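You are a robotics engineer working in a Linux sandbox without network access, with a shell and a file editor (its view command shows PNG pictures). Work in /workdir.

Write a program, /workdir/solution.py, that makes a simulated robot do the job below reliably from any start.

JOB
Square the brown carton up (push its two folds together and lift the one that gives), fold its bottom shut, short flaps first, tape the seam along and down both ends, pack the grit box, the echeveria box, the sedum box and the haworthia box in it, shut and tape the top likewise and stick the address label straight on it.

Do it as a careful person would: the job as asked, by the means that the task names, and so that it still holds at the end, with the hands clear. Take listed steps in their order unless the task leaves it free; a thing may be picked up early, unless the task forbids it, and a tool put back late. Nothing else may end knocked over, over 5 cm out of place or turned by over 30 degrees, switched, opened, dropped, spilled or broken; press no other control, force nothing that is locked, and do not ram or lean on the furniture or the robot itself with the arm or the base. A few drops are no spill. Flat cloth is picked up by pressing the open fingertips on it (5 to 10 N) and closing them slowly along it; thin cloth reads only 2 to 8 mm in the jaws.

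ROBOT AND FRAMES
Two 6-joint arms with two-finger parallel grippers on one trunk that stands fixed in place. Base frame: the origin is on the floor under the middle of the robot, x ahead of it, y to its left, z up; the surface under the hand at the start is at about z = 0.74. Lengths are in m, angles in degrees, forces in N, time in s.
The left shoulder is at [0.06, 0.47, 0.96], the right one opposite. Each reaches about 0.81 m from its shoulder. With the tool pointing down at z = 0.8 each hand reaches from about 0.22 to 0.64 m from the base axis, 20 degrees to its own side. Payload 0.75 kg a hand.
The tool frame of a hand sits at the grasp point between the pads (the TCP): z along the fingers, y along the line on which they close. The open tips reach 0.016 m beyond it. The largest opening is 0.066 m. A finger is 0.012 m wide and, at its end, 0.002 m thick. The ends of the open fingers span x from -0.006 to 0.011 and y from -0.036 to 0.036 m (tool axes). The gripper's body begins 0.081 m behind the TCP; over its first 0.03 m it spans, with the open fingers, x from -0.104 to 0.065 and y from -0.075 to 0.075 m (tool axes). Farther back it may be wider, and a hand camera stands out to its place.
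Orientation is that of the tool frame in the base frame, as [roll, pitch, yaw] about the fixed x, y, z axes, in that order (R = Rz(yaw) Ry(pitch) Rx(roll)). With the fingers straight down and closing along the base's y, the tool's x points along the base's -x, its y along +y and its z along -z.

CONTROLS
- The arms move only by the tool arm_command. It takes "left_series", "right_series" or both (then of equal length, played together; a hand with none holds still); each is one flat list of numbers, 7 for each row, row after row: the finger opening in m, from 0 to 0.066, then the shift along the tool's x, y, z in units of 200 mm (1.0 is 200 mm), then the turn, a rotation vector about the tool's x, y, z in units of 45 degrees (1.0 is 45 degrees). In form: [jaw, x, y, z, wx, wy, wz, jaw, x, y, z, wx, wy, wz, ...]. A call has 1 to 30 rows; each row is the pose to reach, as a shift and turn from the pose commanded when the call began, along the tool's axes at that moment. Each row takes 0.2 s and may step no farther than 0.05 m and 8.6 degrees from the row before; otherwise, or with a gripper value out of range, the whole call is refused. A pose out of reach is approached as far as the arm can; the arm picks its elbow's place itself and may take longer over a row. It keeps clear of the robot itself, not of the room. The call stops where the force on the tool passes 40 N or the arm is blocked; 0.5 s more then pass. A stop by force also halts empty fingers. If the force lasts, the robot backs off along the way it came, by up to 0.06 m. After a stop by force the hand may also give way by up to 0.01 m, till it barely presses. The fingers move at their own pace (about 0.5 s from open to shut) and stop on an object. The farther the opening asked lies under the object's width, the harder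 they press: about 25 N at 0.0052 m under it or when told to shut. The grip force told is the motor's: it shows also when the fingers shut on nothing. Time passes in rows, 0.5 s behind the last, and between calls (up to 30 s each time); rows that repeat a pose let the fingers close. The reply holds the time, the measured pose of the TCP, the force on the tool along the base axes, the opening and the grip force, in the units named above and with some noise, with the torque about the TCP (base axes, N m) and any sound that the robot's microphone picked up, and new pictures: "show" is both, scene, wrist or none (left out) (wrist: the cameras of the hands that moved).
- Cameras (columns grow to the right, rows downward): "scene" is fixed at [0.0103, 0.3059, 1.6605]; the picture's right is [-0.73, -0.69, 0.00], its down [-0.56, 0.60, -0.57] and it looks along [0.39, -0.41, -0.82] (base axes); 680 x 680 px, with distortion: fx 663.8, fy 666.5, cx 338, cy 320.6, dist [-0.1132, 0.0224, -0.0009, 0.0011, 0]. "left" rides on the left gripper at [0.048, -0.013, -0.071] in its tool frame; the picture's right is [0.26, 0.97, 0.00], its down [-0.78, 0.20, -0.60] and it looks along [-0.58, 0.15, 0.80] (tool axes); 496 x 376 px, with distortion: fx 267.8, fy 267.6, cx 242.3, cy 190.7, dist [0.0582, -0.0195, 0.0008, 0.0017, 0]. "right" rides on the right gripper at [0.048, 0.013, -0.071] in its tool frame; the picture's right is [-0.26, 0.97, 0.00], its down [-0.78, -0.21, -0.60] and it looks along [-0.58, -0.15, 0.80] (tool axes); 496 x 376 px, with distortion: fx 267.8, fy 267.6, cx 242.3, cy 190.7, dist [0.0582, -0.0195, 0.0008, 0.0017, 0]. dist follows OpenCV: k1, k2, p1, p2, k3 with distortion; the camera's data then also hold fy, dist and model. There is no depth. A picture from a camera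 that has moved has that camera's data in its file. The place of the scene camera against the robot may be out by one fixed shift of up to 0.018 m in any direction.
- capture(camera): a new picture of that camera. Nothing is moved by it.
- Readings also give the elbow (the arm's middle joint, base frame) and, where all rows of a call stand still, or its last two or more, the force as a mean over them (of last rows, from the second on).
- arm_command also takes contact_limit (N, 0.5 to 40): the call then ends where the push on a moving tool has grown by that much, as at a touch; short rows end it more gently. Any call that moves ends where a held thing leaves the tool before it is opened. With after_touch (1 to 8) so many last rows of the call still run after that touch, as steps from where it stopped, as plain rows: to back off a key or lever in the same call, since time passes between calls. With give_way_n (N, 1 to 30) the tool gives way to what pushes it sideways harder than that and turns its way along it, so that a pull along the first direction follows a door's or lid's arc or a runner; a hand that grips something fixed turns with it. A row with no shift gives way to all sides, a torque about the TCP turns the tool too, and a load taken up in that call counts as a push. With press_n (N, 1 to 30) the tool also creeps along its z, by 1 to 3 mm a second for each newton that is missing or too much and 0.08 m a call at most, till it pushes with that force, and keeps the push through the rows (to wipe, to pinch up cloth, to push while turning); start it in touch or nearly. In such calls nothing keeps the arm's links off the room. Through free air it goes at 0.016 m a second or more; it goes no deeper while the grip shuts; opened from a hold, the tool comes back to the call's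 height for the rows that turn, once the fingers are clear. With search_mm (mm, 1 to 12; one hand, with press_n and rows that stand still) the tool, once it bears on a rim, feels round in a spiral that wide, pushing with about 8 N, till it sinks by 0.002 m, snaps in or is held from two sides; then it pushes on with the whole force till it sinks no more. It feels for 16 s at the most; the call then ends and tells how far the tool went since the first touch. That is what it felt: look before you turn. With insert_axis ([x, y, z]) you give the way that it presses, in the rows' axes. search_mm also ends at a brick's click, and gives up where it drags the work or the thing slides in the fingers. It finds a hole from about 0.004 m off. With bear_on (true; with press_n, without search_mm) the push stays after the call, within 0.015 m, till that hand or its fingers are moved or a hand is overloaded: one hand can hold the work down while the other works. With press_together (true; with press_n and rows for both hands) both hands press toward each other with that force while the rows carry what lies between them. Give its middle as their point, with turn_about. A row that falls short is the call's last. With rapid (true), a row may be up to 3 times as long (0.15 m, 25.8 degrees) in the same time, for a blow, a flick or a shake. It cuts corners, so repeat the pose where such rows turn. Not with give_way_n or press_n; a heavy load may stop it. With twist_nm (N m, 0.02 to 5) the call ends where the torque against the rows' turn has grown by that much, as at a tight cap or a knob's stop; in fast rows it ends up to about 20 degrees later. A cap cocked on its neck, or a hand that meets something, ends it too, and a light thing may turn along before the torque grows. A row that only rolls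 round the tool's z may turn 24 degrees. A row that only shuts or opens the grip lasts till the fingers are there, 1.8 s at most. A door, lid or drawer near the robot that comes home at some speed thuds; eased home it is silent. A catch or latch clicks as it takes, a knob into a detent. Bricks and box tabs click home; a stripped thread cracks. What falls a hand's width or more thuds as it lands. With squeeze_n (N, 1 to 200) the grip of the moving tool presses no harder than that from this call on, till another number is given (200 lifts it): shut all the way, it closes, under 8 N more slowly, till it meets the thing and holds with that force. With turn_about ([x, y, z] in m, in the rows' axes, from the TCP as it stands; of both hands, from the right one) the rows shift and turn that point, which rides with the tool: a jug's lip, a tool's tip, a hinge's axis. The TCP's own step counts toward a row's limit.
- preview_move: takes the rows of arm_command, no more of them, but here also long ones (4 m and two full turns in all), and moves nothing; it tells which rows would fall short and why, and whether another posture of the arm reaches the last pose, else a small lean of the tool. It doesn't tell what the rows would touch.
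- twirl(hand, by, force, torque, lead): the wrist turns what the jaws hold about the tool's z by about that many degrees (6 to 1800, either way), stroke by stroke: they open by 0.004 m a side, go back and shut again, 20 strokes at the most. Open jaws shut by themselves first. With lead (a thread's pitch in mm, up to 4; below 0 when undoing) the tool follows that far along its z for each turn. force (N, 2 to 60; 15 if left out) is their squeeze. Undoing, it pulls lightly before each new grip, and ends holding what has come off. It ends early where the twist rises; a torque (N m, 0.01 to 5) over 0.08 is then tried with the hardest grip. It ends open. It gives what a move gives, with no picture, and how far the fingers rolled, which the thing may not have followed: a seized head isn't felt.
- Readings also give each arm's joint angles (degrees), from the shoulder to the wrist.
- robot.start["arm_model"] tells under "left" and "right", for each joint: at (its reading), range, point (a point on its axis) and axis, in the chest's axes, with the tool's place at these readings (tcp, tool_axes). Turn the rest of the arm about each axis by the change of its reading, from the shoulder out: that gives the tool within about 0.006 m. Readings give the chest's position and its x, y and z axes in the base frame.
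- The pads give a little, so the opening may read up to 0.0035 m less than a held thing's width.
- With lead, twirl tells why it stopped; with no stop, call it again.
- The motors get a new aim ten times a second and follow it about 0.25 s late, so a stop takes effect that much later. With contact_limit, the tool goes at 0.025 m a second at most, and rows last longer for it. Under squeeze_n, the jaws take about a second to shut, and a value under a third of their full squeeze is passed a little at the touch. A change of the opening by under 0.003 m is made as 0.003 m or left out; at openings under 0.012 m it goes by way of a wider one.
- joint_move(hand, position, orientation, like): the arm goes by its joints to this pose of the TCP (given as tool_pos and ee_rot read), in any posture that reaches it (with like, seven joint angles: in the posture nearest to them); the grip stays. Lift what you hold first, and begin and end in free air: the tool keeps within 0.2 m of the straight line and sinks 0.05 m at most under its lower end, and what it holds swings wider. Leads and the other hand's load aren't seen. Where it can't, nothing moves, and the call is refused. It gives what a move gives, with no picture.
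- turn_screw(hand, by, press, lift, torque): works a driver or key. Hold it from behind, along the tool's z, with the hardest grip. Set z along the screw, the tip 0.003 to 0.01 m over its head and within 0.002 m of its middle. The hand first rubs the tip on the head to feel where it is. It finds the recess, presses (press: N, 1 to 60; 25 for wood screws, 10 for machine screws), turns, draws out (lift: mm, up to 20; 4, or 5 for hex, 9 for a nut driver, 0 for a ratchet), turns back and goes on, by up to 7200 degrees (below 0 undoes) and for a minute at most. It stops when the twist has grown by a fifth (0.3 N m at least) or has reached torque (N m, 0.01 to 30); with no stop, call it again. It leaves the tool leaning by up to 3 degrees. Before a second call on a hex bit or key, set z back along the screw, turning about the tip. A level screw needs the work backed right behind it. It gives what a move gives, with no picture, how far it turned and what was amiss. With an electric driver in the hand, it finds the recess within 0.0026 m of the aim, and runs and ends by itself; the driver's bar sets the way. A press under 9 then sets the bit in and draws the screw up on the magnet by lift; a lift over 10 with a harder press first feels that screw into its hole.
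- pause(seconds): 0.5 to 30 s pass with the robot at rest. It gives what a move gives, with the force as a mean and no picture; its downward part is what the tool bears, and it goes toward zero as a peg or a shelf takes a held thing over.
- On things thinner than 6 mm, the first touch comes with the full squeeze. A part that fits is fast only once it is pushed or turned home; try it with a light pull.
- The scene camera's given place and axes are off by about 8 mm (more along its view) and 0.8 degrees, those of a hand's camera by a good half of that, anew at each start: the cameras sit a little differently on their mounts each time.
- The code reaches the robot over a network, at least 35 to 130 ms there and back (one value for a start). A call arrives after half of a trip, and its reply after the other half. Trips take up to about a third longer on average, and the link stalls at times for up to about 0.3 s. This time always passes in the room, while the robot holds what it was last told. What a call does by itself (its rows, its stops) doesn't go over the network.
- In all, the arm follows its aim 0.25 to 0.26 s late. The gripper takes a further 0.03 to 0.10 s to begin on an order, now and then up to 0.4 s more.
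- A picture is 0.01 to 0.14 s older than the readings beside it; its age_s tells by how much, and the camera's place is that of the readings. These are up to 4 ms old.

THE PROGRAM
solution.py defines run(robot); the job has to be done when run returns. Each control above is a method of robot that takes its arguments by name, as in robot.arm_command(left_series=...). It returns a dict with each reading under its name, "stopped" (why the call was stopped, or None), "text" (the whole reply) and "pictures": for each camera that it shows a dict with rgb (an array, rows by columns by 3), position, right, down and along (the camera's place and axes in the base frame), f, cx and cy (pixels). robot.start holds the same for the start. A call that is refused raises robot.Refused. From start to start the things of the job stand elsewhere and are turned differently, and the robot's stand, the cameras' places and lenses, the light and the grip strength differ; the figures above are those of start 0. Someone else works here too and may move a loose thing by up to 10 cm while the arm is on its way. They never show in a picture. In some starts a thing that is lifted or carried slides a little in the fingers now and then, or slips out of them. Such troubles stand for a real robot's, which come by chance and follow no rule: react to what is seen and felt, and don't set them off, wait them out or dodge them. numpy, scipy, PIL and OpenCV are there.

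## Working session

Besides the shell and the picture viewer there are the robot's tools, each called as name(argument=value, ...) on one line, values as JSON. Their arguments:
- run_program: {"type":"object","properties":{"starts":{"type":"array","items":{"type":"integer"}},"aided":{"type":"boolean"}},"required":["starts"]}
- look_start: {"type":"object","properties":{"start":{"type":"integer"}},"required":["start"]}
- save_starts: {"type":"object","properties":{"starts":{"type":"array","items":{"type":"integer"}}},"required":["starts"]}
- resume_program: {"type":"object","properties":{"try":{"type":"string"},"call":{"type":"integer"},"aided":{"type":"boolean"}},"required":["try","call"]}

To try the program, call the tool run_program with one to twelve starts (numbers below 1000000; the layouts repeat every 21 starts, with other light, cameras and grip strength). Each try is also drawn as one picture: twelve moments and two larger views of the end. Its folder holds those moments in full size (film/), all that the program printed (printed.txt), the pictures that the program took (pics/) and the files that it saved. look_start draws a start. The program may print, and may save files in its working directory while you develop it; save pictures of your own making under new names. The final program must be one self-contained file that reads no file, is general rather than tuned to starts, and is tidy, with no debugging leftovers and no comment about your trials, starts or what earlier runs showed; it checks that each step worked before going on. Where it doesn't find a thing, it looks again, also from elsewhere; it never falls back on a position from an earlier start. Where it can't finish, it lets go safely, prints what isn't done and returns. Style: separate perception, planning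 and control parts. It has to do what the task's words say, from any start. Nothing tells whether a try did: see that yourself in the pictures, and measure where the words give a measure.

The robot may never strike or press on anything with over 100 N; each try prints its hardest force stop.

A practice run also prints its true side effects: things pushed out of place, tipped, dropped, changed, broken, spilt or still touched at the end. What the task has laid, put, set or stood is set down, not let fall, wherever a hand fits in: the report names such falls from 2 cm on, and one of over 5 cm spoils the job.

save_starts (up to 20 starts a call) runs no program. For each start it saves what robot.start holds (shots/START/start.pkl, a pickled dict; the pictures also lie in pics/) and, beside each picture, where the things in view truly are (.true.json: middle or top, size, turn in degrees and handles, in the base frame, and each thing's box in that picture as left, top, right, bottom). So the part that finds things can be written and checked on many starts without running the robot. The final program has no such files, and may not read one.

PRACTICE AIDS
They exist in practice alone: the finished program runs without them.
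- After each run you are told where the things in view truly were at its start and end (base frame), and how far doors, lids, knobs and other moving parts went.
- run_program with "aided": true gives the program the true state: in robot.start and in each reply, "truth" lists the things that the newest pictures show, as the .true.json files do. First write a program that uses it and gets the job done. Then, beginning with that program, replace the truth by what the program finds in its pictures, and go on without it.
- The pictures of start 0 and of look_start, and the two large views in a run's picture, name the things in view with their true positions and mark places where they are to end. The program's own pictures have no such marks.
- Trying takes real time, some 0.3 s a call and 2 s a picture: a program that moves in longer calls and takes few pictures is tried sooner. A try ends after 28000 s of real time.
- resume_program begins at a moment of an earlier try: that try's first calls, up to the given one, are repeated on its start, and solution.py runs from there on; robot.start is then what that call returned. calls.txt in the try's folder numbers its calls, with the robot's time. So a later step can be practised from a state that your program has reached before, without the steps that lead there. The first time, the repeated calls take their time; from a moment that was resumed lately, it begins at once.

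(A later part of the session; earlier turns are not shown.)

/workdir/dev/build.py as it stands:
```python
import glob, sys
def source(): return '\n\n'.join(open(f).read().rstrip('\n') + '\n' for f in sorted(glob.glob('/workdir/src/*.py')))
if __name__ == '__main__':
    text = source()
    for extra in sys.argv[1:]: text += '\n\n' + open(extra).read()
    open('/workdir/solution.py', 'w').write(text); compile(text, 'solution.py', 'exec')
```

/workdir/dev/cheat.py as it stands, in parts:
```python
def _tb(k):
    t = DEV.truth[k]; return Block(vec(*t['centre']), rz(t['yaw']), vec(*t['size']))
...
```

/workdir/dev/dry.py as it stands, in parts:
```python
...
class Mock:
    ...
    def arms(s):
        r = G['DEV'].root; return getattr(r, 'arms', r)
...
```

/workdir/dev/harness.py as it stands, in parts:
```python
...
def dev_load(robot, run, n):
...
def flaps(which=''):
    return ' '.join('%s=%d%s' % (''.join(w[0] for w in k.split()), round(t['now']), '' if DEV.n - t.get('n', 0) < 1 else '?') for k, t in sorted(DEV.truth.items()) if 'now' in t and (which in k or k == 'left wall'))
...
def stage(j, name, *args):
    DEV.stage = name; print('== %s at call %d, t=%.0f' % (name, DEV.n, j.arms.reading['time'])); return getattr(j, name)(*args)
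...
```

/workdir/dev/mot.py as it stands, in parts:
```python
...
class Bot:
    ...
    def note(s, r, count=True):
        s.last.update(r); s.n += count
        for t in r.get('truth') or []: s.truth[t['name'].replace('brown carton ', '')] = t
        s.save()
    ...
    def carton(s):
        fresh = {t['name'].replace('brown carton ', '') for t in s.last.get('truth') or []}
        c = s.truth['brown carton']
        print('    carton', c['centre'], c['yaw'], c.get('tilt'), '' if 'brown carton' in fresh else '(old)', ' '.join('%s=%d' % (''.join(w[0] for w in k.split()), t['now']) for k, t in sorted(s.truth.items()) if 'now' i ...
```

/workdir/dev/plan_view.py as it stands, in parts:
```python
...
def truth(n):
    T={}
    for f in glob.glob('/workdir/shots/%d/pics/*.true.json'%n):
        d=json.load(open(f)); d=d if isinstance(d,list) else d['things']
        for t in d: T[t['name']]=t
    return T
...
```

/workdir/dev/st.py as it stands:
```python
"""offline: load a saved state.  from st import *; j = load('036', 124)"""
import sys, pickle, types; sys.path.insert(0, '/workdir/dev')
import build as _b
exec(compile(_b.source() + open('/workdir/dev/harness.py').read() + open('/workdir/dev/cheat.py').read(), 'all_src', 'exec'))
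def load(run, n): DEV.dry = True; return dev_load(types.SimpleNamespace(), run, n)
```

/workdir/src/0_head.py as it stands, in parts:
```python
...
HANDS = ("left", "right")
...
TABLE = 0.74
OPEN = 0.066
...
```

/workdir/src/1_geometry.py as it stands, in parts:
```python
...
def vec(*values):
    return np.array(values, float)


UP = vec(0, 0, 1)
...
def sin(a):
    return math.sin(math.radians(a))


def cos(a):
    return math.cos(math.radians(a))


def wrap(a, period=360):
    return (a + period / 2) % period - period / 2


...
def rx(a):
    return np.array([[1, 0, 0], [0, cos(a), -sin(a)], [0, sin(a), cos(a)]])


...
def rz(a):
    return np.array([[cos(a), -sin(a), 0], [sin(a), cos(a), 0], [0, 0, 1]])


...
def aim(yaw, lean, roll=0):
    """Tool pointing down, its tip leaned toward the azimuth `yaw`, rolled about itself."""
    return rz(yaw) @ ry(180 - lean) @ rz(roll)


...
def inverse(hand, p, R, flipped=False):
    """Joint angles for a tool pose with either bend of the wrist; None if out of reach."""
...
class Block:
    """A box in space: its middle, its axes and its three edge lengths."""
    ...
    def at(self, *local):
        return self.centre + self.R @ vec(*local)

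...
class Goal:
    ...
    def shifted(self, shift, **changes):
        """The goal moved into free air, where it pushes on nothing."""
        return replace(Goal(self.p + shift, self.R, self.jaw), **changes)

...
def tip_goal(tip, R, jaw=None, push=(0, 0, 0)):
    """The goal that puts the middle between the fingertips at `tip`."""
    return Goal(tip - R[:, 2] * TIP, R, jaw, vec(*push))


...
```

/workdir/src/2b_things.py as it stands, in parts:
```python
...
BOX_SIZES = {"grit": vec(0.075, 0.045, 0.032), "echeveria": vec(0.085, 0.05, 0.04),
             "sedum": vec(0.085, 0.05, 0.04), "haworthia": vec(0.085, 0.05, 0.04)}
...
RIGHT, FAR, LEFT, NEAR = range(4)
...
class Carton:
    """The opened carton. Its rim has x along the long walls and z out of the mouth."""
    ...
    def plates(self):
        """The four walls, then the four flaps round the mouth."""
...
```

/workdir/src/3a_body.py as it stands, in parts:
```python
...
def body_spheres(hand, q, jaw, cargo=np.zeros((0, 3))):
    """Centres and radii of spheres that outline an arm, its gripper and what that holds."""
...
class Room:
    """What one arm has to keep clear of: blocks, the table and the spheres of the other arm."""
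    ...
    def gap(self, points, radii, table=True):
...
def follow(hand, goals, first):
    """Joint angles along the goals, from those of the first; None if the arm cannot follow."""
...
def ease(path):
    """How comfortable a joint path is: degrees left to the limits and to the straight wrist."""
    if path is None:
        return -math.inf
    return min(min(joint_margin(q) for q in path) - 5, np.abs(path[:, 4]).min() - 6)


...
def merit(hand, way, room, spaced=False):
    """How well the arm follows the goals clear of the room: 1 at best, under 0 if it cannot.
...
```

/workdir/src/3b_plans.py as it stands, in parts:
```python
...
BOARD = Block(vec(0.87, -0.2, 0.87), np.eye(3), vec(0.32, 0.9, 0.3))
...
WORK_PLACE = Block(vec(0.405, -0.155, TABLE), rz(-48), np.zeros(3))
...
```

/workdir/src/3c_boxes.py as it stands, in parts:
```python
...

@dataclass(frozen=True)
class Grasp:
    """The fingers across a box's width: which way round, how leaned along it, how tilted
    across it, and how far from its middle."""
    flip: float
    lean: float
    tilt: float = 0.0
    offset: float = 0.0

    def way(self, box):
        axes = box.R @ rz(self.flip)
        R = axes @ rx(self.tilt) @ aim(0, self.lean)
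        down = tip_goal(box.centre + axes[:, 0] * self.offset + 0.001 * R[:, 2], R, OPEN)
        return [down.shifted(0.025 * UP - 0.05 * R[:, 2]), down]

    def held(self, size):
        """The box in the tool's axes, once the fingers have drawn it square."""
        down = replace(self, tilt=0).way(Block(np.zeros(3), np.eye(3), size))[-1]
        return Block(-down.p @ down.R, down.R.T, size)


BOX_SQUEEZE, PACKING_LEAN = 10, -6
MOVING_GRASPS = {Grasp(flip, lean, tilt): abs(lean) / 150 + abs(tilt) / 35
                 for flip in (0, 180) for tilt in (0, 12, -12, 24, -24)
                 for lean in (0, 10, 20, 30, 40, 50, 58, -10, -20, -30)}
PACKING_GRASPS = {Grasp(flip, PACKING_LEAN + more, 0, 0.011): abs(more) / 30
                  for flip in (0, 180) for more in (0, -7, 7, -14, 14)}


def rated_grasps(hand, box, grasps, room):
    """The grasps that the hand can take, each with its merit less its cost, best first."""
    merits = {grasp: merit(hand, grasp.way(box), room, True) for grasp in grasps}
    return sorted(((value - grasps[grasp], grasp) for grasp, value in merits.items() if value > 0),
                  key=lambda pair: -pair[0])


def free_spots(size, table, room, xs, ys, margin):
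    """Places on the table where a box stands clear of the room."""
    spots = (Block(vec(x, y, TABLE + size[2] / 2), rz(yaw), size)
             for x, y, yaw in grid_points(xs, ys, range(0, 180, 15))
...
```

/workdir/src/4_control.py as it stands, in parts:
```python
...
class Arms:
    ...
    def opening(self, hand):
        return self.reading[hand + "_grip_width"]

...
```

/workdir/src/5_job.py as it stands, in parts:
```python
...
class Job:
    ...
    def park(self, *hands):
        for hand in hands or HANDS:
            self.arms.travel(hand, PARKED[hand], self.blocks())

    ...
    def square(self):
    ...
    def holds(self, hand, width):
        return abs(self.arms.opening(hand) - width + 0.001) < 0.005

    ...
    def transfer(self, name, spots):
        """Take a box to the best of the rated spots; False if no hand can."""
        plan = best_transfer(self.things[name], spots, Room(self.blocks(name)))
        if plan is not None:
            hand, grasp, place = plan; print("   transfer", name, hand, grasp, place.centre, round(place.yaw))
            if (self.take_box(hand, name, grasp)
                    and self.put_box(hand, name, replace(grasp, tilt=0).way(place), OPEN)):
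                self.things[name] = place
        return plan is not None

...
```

```bash
cd /workdir; cat > dev/lay.py <<'E'
from st import *
from plan_view import truth
def layout(n):
    T=truth(n); B=lambda t: Block(vec(*t['centre']),rz(t['yaw']),vec(*t['size']))
    th={k:B(T[k+' box']) for k in BOX_SIZES if k+' box' in T}
    for k,m in (('gun','red tape gun'),('feeder','label feeder'),('label','address label')):
        if m in T: th[k]=B(T[m])
    flat=Block(vec(*T['brown carton']['centre'][:2],TABLE),rz(T['brown carton']['yaw']),np.zeros(3)) if 'brown carton' in T else None
    return th,flat
E
cat > tmp/c.py <<'E'
from lay import *
C=Carton(Block(WORK_PLACE.at(0,0,.1),WORK_PLACE.R,0), vec(0,-25,0,-40), depth=.1)
for n in range(20):
    th,flat=layout(n); out=[]
    if 'feeder' not in th and 'label' in th: th['feeder']=Block(th['label'].centre*vec(1,1,0)+vec(0,0,.7775)+th['label'].R[:,1]*.035,th['label'].R,vec(.12,.118,.075))
    for k in BOX_SIZES:
        if k not in th: out.append(k[0]+'?'); continue
        o=[b for m,b in th.items() if m!=k]; s=k[0]+':'
        for room in (Room(o+[BOARD]),Room(o+C.plates()+[BOARD])):
            for h in HANDS:
                g=rated_grasps(h,th[k],MOVING_GRASPS,room)
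                if g: s+='%s%d/%d(%.1f) '%(h[0],g[0][1].lean,g[0][1].tilt,g[0][0]); break
            else: s+='NONE '
        out.append(s)
    print(n,' | '.join(out))
    if 'feeder' in th and 'label' in th: print('      label',th['label'].centre[:2],round(th['label'].yaw),'feeder rel',((th['feeder'].centre-th['label'].centre)@th['label'].R).round(3),round(wrap(th['feeder'].yaw-th['label'].yaw)),th['feeder'].size, 'gun',th['gun'].centre[:2] if 'gun' in th else None,round(th['gun'].yaw) if 'gun' in th else None,'flat',flat and (flat.centre[:2],round(flat.yaw)))
E
./py tmp/c.py
```

```text
0 g:l0/0(1.0) l0/0(1.0)  | e:l0/0(1.0) l0/0(1.0)  | s:l0/0(1.0) l0/0(1.0)  | h:l30/0(0.7) l30/0(0.7) 
      label [0.637 0.081] -108 feeder rel [ 0.001  0.033 -0.038] 0 [0.12  0.118 0.075] gun None None flat (array([ 0.417, -0.146]), -58)
1 g:l10/0(0.8) l10/0(0.8)  | e:l0/0(1.0) l0/0(1.0)  | s:l0/0(1.0) l0/0(1.0)  | h:l10/0(0.9) l10/0(0.9) 
      label [0.642 0.065] -70 feeder rel [ 0.     0.035 -0.037] 0 [0.12  0.118 0.075] gun None None flat (array([ 0.404, -0.047]), -82)
2 g:l0/0(1.0) l0/0(1.0)  | e:l0/0(1.0) l0/0(1.0)  | s:l0/0(1.0) l0/0(1.0)  | h:l0/12(0.4) l0/12(0.4) 
      label [0.673 0.179] -77 feeder rel [ 0.     0.035 -0.037] 0 [0.12  0.118 0.075] gun None None flat None
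3 g:l0/0(1.0) l0/0(1.0)  | e:l0/0(1.0) l0/0(1.0)  | s:l0/0(1.0) l0/0(1.0)  | h:l0/0(1.0) l0/0(1.0) 
      label [0.607 0.055] -91 feeder rel [-0.001  0.033 -0.038] 0 [0.12  0.118 0.075] gun None None flat (array([ 0.447, -0.096]), -65)
4 g:l0/0(1.0) l0/0(1.0)  | e:l0/0(1.0) l10/0(0.9)  | s:l10/0(0.4) l10/0(0.4)  | h:l0/0(1.0) l0/0(1.0) 
      label [0.611 0.143] -92 feeder rel [-0.     0.035 -0.037] 0 [0.12  0.118 0.075] gun None None flat None
5 g:l0/0(1.0) l0/0(1.0)  | e:l0/0(1.0) l0/0(1.0)  | s:l0/0(1.0) l0/0(1.0)  | h:l10/12(0.1) l10/12(0.1) 
      label [0.628 0.12 ] -90 feeder rel [ 0.     0.033 -0.038] 0 [0.12  0.118 0.075] gun None None flat None
6 g:l-20/0(0.8) l-20/0(0.8)  | e:l0/0(1.0) l0/0(1.0)  | s:l0/0(1.0) l0/0(1.0)  | h:l20/0(0.8) l-10/0(0.3) 
      label [0.662 0.095] -79 feeder rel [-0.     0.035 -0.037] 0 [0.12  0.118 0.075] gun None None flat None
7 g:l0/0(1.0) l0/0(1.0)  | e:l-10/-12(-0.2) l-10/-12(-0.2)  | s:l0/0(1.0) l0/0(0.9)  | h:l0/0(1.0) l0/0(1.0) 
      label [0.627 0.104] -83 feeder rel [-0.     0.032 -0.038] 0 [0.12  0.118 0.075] gun None None flat (array([ 0.496, -0.142]), -78)
8 g:l-10/0(0.9) l-10/0(0.9)  | e:l0/0(1.0) l10/0(0.9)  | s:l0/0(1.0) l0/0(1.0)  | h:l10/0(0.9) l10/0(0.9) 
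      label [0.628 0.12 ] -90 feeder rel [ 0.     0.035 -0.037] 0 [0.12  0.118 0.075] gun None None flat (array([ 0.48 , -0.105]), -90)
9 g:l20/0(0.6) l20/0(0.6)  | e:l0/0(0.9) l0/0(0.9)  | s:l0/0(1.0) l0/0(1.0)  | h:l0/-12(0.4) l0/-12(0.4) 
      label [0.623 0.072] -100 feeder rel [ 0.     0.033 -0.038] 0 [0.12  0.118 0.075] gun None None flat (array([ 0.516, -0.14 ]), -85)
10 g:l0/0(0.7) l0/0(0.7)  | e:l0/0(1.0) l0/0(1.0)  | s:l0/0(1.0) l0/0(1.0)  | h:l0/0(0.6) l0/0(0.6) 
      label [0.667 0.105] -87 feeder rel [-0.     0.035 -0.037] 0 [0.12  0.118 0.075] gun None None flat (array([ 0.44 , -0.105]), -76)
11 g:l20/0(0.4) l20/0(0.4)  | e:l0/0(1.0) l10/0(0.9)  | s:l0/0(1.0) l0/0(1.0)  | h:l-30/0(0.8) l10/-12(0.2) 
      label [0.562 0.193] -103 feeder rel [ 0.     0.035 -0.037] 0 [0.12  0.118 0.075] gun None None flat (array([ 0.413, -0.126]), -96)
12 g:l0/0(1.0) l0/0(1.0)  | e:l0/0(1.0) l30/0(0.6)  | s:l0/0(1.0) l0/0(1.0)  | h:l0/-24(-0.5) l0/-24(-0.5) 
      label [0.629 0.142] -68 feeder rel [-0.     0.034 -0.038] 0 [0.12  0.118 0.075] gun None None flat (array([ 0.49 , -0.172]), -99)
13 g:NONE NONE  | e:l0/0(1.0) l0/0(1.0)  | s:l40/0(0.6) l40/0(0.6)  | h:l0/0(1.0) l0/0(1.0) 
      label [0.578 0.07 ] -90 feeder rel [ 0.     0.035 -0.037] 0 [0.12  0.118 0.075] gun None None flat (array([ 0.43 , -0.155]), -90)
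14 g:l0/0(1.0) l0/0(1.0)  | e:l0/0(1.0) l0/0(1.0)  | s:l0/0(1.0) l0/0(1.0)  | h:l20/0(0.9) l20/0(0.9) 
      label [0.669 0.128] -74 feeder rel [ 0.     0.035 -0.037] 0 [0.12  0.118 0.075] gun None None flat (array([ 0.49 , -0.086]), -94)
15 g:l0/0(1.0) l0/0(1.0)  | e:l30/-12(-0.5) l30/-12(-0.5)  | s:l0/0(1.0) l0/0(1.0)  | h:l-20/0(0.9) l-20/0(0.9) 
      label [0.628 0.07 ] -90 feeder rel [ 0.     0.033 -0.038] 0 [0.12  0.118 0.075] gun None None flat (array([ 0.48 , -0.155]), -90)
16 g:l0/0(1.0) l0/0(1.0)  | e:l0/0(1.0) l0/0(1.0)  | s:l10/0(0.9) l10/0(0.9)  | h:l0/-12(0.1) l0/-12(0.1) 
      label [0.646 0.071] -68 feeder rel [ 0.     0.035 -0.037] 0 [0.12  0.118 0.075] gun None None flat (array([ 0.421, -0.11 ]), -94)
17 g:l-10/0(0.9) l-10/0(0.9)  | e:l0/0(1.0) l0/0(1.0)  | s:l0/0(1.0) l0/0(1.0)  | h:l0/0(1.0) l0/0(1.0) 
      label [0.667 0.208] -62 feeder rel [ 0.     0.035 -0.037] 0 [0.12  0.118 0.075] gun None None flat (array([ 0.467, -0.12 ]), -76)
18 g:l0/0(1.0) l0/0(1.0)  | e:l0/0(1.0) l0/0(1.0)  | s:l0/0(1.0) l0/0(1.0)  | h:l10/0(0.5) l10/0(0.5) 
      label [0.632 0.138] -81 feeder rel [ 0.     0.035 -0.037] 0 [0.12  0.118 0.075] gun None None flat (array([ 0.489, -0.033]), -74)
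19 g:l0/0(1.0) l0/0(1.0)  | e:l0/0(1.0) l0/0(1.0)  | s:l0/0(1.0) l0/0(1.0)  | h:l0/-12(0.4) l0/-12(0.4) 
      label [0.628 0.07 ] -90 feeder rel [ 0.     0.035 -0.037] 0 [0.12  0.118 0.075] gun None None flat (array([ 0.48 , -0.155]), -90)
```

```bash
cd /workdir; python3 - <<'E'
p='src/3c_boxes.py'; s=open(p).read()
a=s.index('@dataclass(frozen'); b=s.index('def rated_grasps')
s=s[:a]+'''@dataclass(frozen=True)
class Grasp:
    """The fingers across a box's width: how they are turned against its length, leaned along
    it and tilted across it, and how far they are from its middle."""
    turn: float
    lean: float
    tilt: float = 0.0
    offset: float = 0.0

    def way(self, box):
        axes = box.R @ rz(self.turn)
        R = axes @ rx(self.tilt) @ aim(0, self.lean)
        down = tip_goal(box.centre + axes[:, 0] * self.offset + 0.001 * R[:, 2], R, OPEN)
        return [down.shifted(0.025 * UP - 0.05 * R[:, 2]), down]

    def span(self, size):
        """The opening that the box needs."""
        askew = abs(wrap(self.turn, 180))
        return (size[1] + 0.02 * sin(askew)) / cos(askew) + size[2] / 2 * sin(abs(self.tilt))

    def settled(self):
        """The grasp once the fingers have drawn the box partly square."""
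        return replace(self, tilt=self.tilt / 2, turn=self.turn - wrap(self.turn, 180) / 2)

    def held(self, size):
        """The box in the tool's axes."""
        down = self.settled().way(Block(np.zeros(3), np.eye(3), size))[-1]
        return Block(-down.p @ down.R, down.R.T, size)


BOX_SQUEEZE, PACKING_LEAN = 10, -6
MOVING_GRASPS = {Grasp(flip + askew, lean, tilt): abs(lean) / 150 + abs(tilt) / 30 + abs(askew) / 35
                 for flip in (0, 180) for askew in (0, 12, -12, 24, -24) for tilt in (0, 12, -12)
                 for lean in (0, 10, 20, 30, 40, 50, 58, -10, -20, -30)}
PACKING_GRASPS = {Grasp(flip, PACKING_LEAN + more, 0, 0.011): abs(more) / 30
                  for flip in (0, 180) for more in (0, -7, 7, -14, 14)}


'''+s[b:]
s=s.replace("""    merits = {grasp: merit(hand, grasp.way(box), room, True) for grasp in grasps}
""","""    merits = {grasp: merit(hand, grasp.way(box), room, True) for grasp in grasps
              if grasp.span(box.size) < OPEN - 0.004}
""")
s=s.replace("replace(grasp, tilt=0).way(place)","grasp.settled().way(place)")
open(p,'w').write(s)
p='src/5_job.py'; s=open(p).read()
s=s.replace("replace(grasp, tilt=0).way(place)","grasp.settled().way(place)")
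s=s.replace("        return abs(self.arms.opening(hand) - width + 0.001) < 0.005","        return width - 0.006 < self.arms.opening(hand) < OPEN - 0.004")
open(p,'w').write(s)
E
./py tmp/c.py | grep -v label | grep -E "^(2|5|7|9|12|13|15|16|19) "
cat > tmp/e.py <<'E'
def trial(robot):
    j = dev_load(robot, '048', 331); j.carton.flaps[[FAR, NEAR]] = -46, -40
    j.things['sedum'] = _tb('sedum box'); j.carton.rim = Block(vec(.409, -.149, .84), rz(-45), np.zeros(3))
    for k, n in enumerate(BOX_SIZES):
        if k: stage(j, 'pack_box', k, n)
    j.park(); j.note('parked')
E
time ./go 30
```

```text
2 g:l0/0(1.0) l0/0(1.0)  | e:l0/0(1.0) l0/0(1.0)  | s:l0/0(1.0) l0/0(1.0)  | h:l-30/0(0.3) l-30/0(0.3) 
5 g:l0/0(1.0) l0/0(1.0)  | e:l0/0(1.0) l0/0(1.0)  | s:l0/0(1.0) l0/0(1.0)  | h:l10/12(0.1) l10/12(0.1) 
7 g:l0/0(1.0) l0/0(1.0)  | e:l-10/-12(-0.3) l-10/-12(-0.3)  | s:l0/0(1.0) l0/0(0.9)  | h:l0/0(1.0) l0/0(1.0) 
9 g:l20/0(0.6) l20/0(0.6)  | e:l0/0(0.9) l0/0(0.9)  | s:l0/0(1.0) l0/0(1.0)  | h:l0/-12(0.3) l0/-12(0.3) 
12 g:l0/0(1.0) l0/0(1.0)  | e:l0/0(1.0) l30/0(0.6)  | s:l0/0(1.0) l0/0(1.0)  | h:l-30/12(-0.5) l20/-12(-0.7) 
13 g:NONE NONE  | e:l0/0(1.0) l0/0(1.0)  | s:l40/0(0.6) l40/0(0.6)  | h:l0/0(1.0) l0/0(1.0) 
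15 g:l0/0(1.0) l0/0(1.0)  | e:l30/-12(-0.6) l30/-12(-0.6)  | s:l0/0(1.0) l0/0(1.0)  | h:l-20/0(0.9) l-20/0(0.9) 
16 g:l0/0(1.0) l0/0(1.0)  | e:l0/0(1.0) l0/0(1.0)  | s:l10/0(0.9) l10/0(0.9)  | h:l0/-12(0.1) l0/-12(0.1) 
19 g:l0/0(1.0) l0/0(1.0)  | e:l0/0(1.0) l0/0(1.0)  | s:l0/0(1.0) l0/0(1.0)  | h:l0/-12(0.3) l0/-12(0.3) 
== pack_box at call 331, t=484
   transfer echeveria left Grasp(turn=0, lean=0, tilt=0, offset=0.0) [0.29 0.03 0.76] 150
   pack echeveria (1.0, Grasp(turn=0, lean=-6, tilt=0, offset=0.011))
== pack_box at call 374, t=484
   transfer sedum left Grasp(turn=180, lean=30, tilt=0, offset=0.0) [0.31 0.01 0.76] 135
   pack sedum (1.0, Grasp(turn=0, lean=-6, tilt=0, offset=0.011))
== pack_box at call 417, t=484
   transfer haworthia left Grasp(turn=0, lean=0, tilt=0, offset=0.0) [0.29 0.03 0.76] -165
   pack haworthia (1.0, Grasp(turn=0, lean=-6, tilt=0, offset=0.011))
end at call 464 real 5 s
dry run ok, calls up to 464
real	0m5.756s
user	0m5.805s
sys	0m0.080s
```

```bash
cd /workdir; cat > tmp/c2.py <<'E'
from lay import *
th,flat=layout(13); box=th['grit']; print(box)
for g in MOVING_GRASPS:
    w=g.way(box)
    for f in (0,1):
        P=follow('right',w,inverse('right',w[0].p,w[0].R,f))
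        if P is not None and ease(P)>-8: print(g,f,round(ease(P)),round(g.span(box.size),3),[round(1000*Room([b for k,b in th.items() if k!='grit']).gap(*body_spheres('right',q,OPEN))) for q in P])
E
./py tmp/c2.py
```

```text
Block(centre=array([ 0.615, -0.047,  0.756]), R=array([[-0.8746, -0.4848,  0.    ],
       [ 0.4848, -0.8746,  0.    ],
       [ 0.    ,  0.    ,  1.    ]]), size=array([0.075, 0.045, 0.032]))
Grasp(turn=24, lean=-30, tilt=-12, offset=0.0) 0 -5 0.061 [55, 6]
Grasp(turn=24, lean=-30, tilt=-12, offset=0.0) 1 -5 0.061 [55, 6]
Grasp(turn=204, lean=50, tilt=0, offset=0.0) 0 -7 0.058 [23, 9]
Grasp(turn=204, lean=50, tilt=0, offset=0.0) 1 -7 0.058 [23, 9]
Grasp(turn=204, lean=58, tilt=0, offset=0.0) 0 -7 0.058 [20, 8]
Grasp(turn=204, lean=58, tilt=0, offset=0.0) 1 -7 0.058 [20, 8]
Grasp(turn=204, lean=30, tilt=12, offset=0.0) 0 -5 0.061 [53, 4]
Grasp(turn=204, lean=30, tilt=12, offset=0.0) 1 -5 0.061 [53, 4]
Grasp(turn=204, lean=40, tilt=12, offset=0.0) 0 -1 0.061 [48, 3]
Grasp(turn=204, lean=40, tilt=12, offset=0.0) 1 -1 0.061 [48, 3]
Grasp(turn=204, lean=50, tilt=12, offset=0.0) 0 0 0.061 [38, 2]
Grasp(turn=204, lean=50, tilt=12, offset=0.0) 1 0 0.061 [38, 2]
Grasp(turn=204, lean=58, tilt=12, offset=0.0) 0 -2 0.061 [26, 1]
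Grasp(turn=204, lean=58, tilt=12, offset=0.0) 1 -2 0.061 [26, 1]
```

resume_program(try="048_start13", call=331, aided=true)

```text
start 13: the program ran to its end; ended at 655 s after 133 calls; force stops 0; side effects: none; picture: runs/049_start13/film.png
truly, at the start (base frame, m): brown carton middle [0.43, -0.155, 0.742], turned -90.0 degrees; grit box middle [0.615, -0.047, 0.756], turned 151.0 degrees; brown carton inside top [0.388, -0.155, 0.818], turned -90.0 degrees; echeveria box middle [0.28, 0.183, 0.76], turned 100.0 degrees; sedum box middle [0.469, 0.041, 0.76], turned 115.0 degrees; haworthia box middle [0.427, 0.211, 0.76], turned -160.0 degrees; address label middle [0.578, 0.07, 0.815], turned -90.0 degrees; brown carton left bottom flap middle [0.348, -0.12, 0.748], turned to 0.0 degrees (shut 90.0, open 0.0); brown carton front bottom flap middle [0.344, -0.155, 0.742], turned to 0.0 degrees (shut 90.0, open 0.0); brown carton left wall middle [0.43, -0.12, 0.748], turned to 2.0 degrees (shut 90.0, open 0.0); brown carton left top flap middle [0.512, -0.12, 0.748], turned to 0.0 degrees (shut 90.0, open 0.0); brown carton back bottom flap middle [0.344, -0.305, 0.751], turned to 0.0 degrees (shut 90.0, open 0.0); brown carton front top flap middle [0.516, -0.155, 0.742], turned to 0.0 degrees (shut 90.0, open 0.0); brown carton back wall middle [0.43, -0.305, 0.751], turned to 178.0 degrees (shut 90.0, open 0.0); brown carton right bottom flap middle [0.347, -0.34, 0.744], turned to -0.0 degrees (shut 90.0, open 0.0); brown carton right wall middle [0.43, -0.34, 0.744], turned to 2.0 degrees (shut 90.0, open 0.0)
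truly, at the end (base frame, m): brown carton middle [0.472, -0.089, 0.79], turned -46.0 degrees; grit box middle [0.615, -0.047, 0.756], turned 151.0 degrees; brown carton inside top [0.417, -0.143, 0.748], turned -46.0 degrees; echeveria box middle [0.402, -0.076, 0.767], turned -48.0 degrees; sedum box middle [0.438, -0.19, 0.767], turned 136.0 degrees; haworthia box middle [0.367, -0.121, 0.767], turned -45.0 degrees; address label middle [0.578, 0.07, 0.815], turned -90.0 degrees; brown carton back top flap middle [0.341, -0.209, 0.868], turned to -39.4 degrees (shut 90.0, open 0.0); red tape gun middle [0.474, -0.555, 0.769], turned 9.0 degrees; brown carton right top flap middle [0.493, -0.22, 0.872], turned to 0.1 degrees (shut 90.0, open 0.0); brown carton back wall middle [0.358, -0.192, 0.79], turned to 87.7 degrees (shut 90.0, open 0.0); brown carton right wall middle [0.493, -0.22, 0.79], turned to 92.3 degrees (shut 90.0, open 0.0)
truly, parts that move: brown carton left bottom flap turns from 90 (shut) to 0 (open) degrees: 0 at the start, 0 to 90 on the way, 89.9 at the end; brown carton front bottom flap turns from 90 (shut) to 0 (open) degrees: 0 at the start, 0 to 90.3 on the way, 90.1 at the end; brown carton left wall turns from 90 (shut) to 0 (open) degrees: 2 at the start, 2 to 92.3 on the way, 92.3 at the end; brown carton left top flap turns from 90 (shut) to 0 (open) degrees: 0 at the start, 0 to 3.9 on the way, 3.9 at the end; brown carton back bottom flap turns from 90 (shut) to 0 (open) degrees: 0 at the start, 0 to 90.3 on the way, 90.2 at the end; brown carton front top flap turns from 90 (shut) to 0 (open) degrees: 0 at the start, -81 to 0.1 on the way, -45.6 at the end; brown carton back wall turns from 90 (shut) to 0 (open) degrees: 178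 at the start, 87.7 to 178 on the way, 87.7 at the end; brown carton right bottom flap turns from 90 (shut) to 0 (open) degrees: -0 at the start, -0 to 90 on the way, 89.9 at the end
6 ltf=4 lw=92 rtf=0?
       eche [-56  37 -73] -3 0 sedu [-181   42  -80] 0 0 hawo [-242  267  -80] 65 0
409 lifted 0.0486 R e[ 1 -1 -1] F[ 1 -1 -3] [ 0.41  -0.147  0.79 ] yaw -45 Z[-0.  0.  1.] btf=-40 ftf=-46 ltf=4 lw=92 rtf=0?
       eche [-56  37 -73] -3 0 sedu [-184   45   -6] -1 1 hawo [-242  267  -80] 65 0
414 down R e[1 1 4] F[1 1 1] [ 0.41  -0.147  0.79 ] yaw -45 Z[-0.  0.  1.] btf=-40 ftf=-46 ltf=4? lw=92 rtf=0
       grit [ 74 218 -84] 16 0 eche [-56  37 -73] -3 0 sedu [ 50 -13 -67] 0 4
417 free R e[ 1 -1 -3] F[ 1  0 -3] [ 0.41  -0.147  0.79 ] yaw -45 Z[-0.  0.  1.] btf=-40 ftf=-46 ltf=4 lw=92 rtf=0
       eche [-56  37 -73] -3 0 sedu [ 50 -13 -73] 1 0
== pack_box at call 417, t=595
   transfer haworthia left Grasp(turn=0, lean=0, tilt=0, offset=0.0) [0.29 0.03 0.76] -165
   box haworthia off [0. 0. 0.] 0 True
425 at box L e[ 1 -2  2] F[0 0 2] [ 0.41  -0.147  0.79 ] yaw -45 Z[-0.  0.  1.] btf=-40 ftf=-46 ltf=4 lw=92 rtf=0
       hawo [-242  267  -80] 65 0
428 lifted 0.0486 L e[0 0 1] F[ 1  0 -3] [ 0.41  -0.147  0.79 ] yaw -45 Z[-0.  0.  1.] btf=-40 ftf=-46 ltf=4 lw=92 rtf=0
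       hawo [-245  268   -5] 65 0
432 down L e[-2 -3  4] F[ 1 -1  2] [ 0.41  -0.147  0.79 ] yaw -45 Z[-0.  0.  1.] btf=-40 ftf=-46 ltf=4 lw=92 rtf=0?
       eche [-56  37 -73] -3 0 hawo [-211   41  -77] 60 0
435 free L e[-4  1 -1] F[ 0  0 -2] [ 0.41  -0.147  0.79 ] yaw -45 Z[-0.  0.  1.] btf=-40 ftf=-46 ltf=4 lw=92 rtf=0
       eche [-56  37 -73] -3 0 hawo [-211   41  -80] 60 0
   pack haworthia (1.0, Grasp(turn=0, lean=-6, tilt=0, offset=0.011))
   box haworthia off [-1. -1.  0.] 0 True
446 at box R e[0 2 3] F[0 1 2] [ 0.41  -0.147  0.79 ] yaw -45 Z[-0.  0.  1.] btf=-40 ftf=-46 ltf=4 lw=92 rtf=0?
       eche [-56  37 -73] -3 0 hawo [-211   41  -80] 60 0
449 lifted 0.0486 R e[ 0  1 -3] F[ 0  0 -3] [ 0.41  -0.147  0.79 ] yaw -45 Z[-0.  0.  1.] btf=-40 ftf=-46 ltf=4 lw=92 rtf=0?
       eche [-56  37 -73] -3 0 hawo [-216   38   -8] 60 0
456 down R e[ 4  4 20] F[-6 -7 24] [ 0.412 -0.145  0.79 ] yaw -46 Z[-0.  0.  1.] btf=-40 ftf=-46 ltf=4 lw=92 rtf=0?
       eche [-56  42 -73] -3 0 sedu [ 49 -11 -73] 0 0 hawo [-50 -11 -51] 0 3
459 free R e[-1 -1 -3] F[-1  0 -3] [ 0.415 -0.14   0.79 ] yaw -46 Z[-0.  0.  1.] btf=-39 ftf=-46 ltf=4 lw=92 rtf=0
       eche [-57  47 -73] -3 0 sedu [ 49  -8 -73] 1 0 hawo [-49 -10 -73] 0 0
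464 parked L e[-2  0 -1] F[ 1 -1  0] R e[1 1 1] F[5 0 3] [ 0.415 -0.14   0.79 ] yaw -46 Z[-0.  0.  1.] btf=-39 ftf=-46? ltf=4? lw=92? rtf=0
end at call 464 real 161 s
```

```bash
cd /workdir; cut -c1-75 runs/049_start13/printed.txt | head -52; python3 dev/crop.py 049 3 1.6 170 230 470 520 11 12 -3 -2 -1 -4
```

```text
== pack_box at call 331, t=484
   transfer echeveria left Grasp(turn=0, lean=0, tilt=0, offset=0.0) [0.29 
   box echeveria off [0. 0. 0.] 0 True
338 at box L e[ 0 -1  1] F[1 0 2] [ 0.41  -0.148  0.79 ] yaw -45 Z[-0.  0. 
       eche [-326  144  -80] -35 0 sedu [-107  211  -80] -11 0 hawo [-242  
341 lifted 0.0486 L e[ 0 -1  2] F[-1  1 -4] [ 0.41  -0.148  0.79 ] yaw -45 
       eche [-327  141   -3] -35 0 sedu [-107  211  -80] -11 0 hawo [-242  
346 down L e[-1  1  1] F[-1  3  1] [ 0.41  -0.148  0.79 ] yaw -45 Z[-0.  0.
       eche [-211   45  -78] 15 0 sedu [-107  211  -80] -11 0 hawo [-242  2
349 free L e[ 0  0 -3] F[ 0  0 -3] [ 0.41  -0.148  0.79 ] yaw -45 Z[-0.  0.
       eche [-211   45  -80] 15 0 sedu [-107  211  -80] -11 0 hawo [-242  2
   pack echeveria (1.0, Grasp(turn=0, lean=-6, tilt=0, offset=0.011))
   box echeveria off [1. 2. 0.] 0 True
361 at box R e[-1  2  3] F[ 0 -1  1] [ 0.41  -0.148  0.79 ] yaw -45 Z[-0.  
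       eche [-211   45  -80] 15 0 sedu [-107  211  -80] -11 0 hawo [-242  2
364 lifted 0.0486 R e[ 1 -1 -3] F[ 1  0 -3] [ 0.41  -0.148  0.79 ] yaw -45 
       eche [-215   47   -7] 14 0 sedu [-107  211  -80] -11 0 hawo [-242  2
371 down R e[1 1 2] F[ 0 -1  2] [ 0.41  -0.148  0.79 ] yaw -45 Z[-0.  0.  1
       grit [ 74 218 -84] 16 0 eche [-55  40 -64] -1 16 sedu [-107  211  -8
374 free R e[-1  0 -2] F[ 0  1 -3] [ 0.41  -0.147  0.79 ] yaw -45 Z[-0.  0.
       eche [-56  37 -73] -3 0
== pack_box at call 374, t=542
   transfer sedum left Grasp(turn=180, lean=30, tilt=0, offset=0.0) [0.31 0
   box sedum off [0. 0. 0.] 0 True
382 at box L e[1 1 1] F[-4  3  2] [ 0.41  -0.147  0.79 ] yaw -45 Z[-0.  0. 
       grit [ 74 218 -84] 16 0 eche [-56  37 -73] -3 0 sedu [-107  211  -80
385 lifted 0.0486 L e[ 1 -2  0] F[ 4 -4 -3] [ 0.41  -0.147  0.79 ] yaw -45 
       grit [ 74 218 -84] 16 0 eche [-56  37 -73] -3 0 sedu [-131  216  -13
392 down L e[-1 -2  4] F[-2  4  3] [ 0.41  -0.147  0.79 ] yaw -45 Z[-0.  0.
       eche [-56  37 -73] -3 0 sedu [-180   43  -77] 0 0 hawo [-242  267  -
395 free L e[ 0 -1 -2] F[ 2 -5 -3] [ 0.41  -0.147  0.79 ] yaw -45 Z[-0.  0.
       eche [-56  37 -73] -3 0 sedu [-181   42  -80] 0 0 hawo [-242  267  -
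   pack sedum (1.0, Grasp(turn=0, lean=-6, tilt=0, offset=0.011))
   box sedum off [ 1. -1.  0.] 0 True
406 at box R e[-1  2  2] F[-1  0  2] [ 0.41  -0.147  0.79 ] yaw -45 Z[-0.  
       eche [-56  37 -73] -3 0 sedu [-181   42  -80] 0 0 hawo [-242  267  -
409 lifted 0.0486 R e[ 1 -1 -1] F[ 1 -1 -3] [ 0.41  -0.147  0.79 ] yaw -45 
       eche [-56  37 -73] -3 0 sedu [-184   45   -6] -1 1 hawo [-242  267  
414 down R e[1 1 4] F[1 1 1] [ 0.41  -0.147  0.79 ] yaw -45 Z[-0.  0.  1.] 
       grit [ 74 218 -84] 16 0 eche [-56  37 -73] -3 0 sedu [ 50 -13 -67] 0
417 free R e[ 1 -1 -3] F[ 1  0 -3] [ 0.41  -0.147  0.79 ] yaw -45 Z[-0.  0.
       eche [-56  37 -73] -3 0 sedu [ 50 -13 -73] 1 0
== pack_box at call 417, t=595
   transfer haworthia left Grasp(turn=0, lean=0, tilt=0, offset=0.0) [0.29 
   box haworthia off [0. 0. 0.] 0 True
425 at box L e[ 1 -2  2] F[0 0 2] [ 0.41  -0.147  0.79 ] yaw -45 Z[-0.  0. 
       hawo [-242  267  -80] 65 0
428 lifted 0.0486 L e[0 0 1] F[ 1  0 -3] [ 0.41  -0.147  0.79 ] yaw -45 Z[-
       hawo [-245  268   -5] 65 0
432 down L e[-2 -3  4] F[ 1 -1  2] [ 0.41  -0.147  0.79 ] yaw -45 Z[-0.  0.
       eche [-56  37 -73] -3 0 hawo [-211   41  -77] 60 0
435 free L e[-4  1 -1] F[ 0  0 -2] [ 0.41  -0.147  0.79 ] yaw -45 Z[-0.  0.
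```

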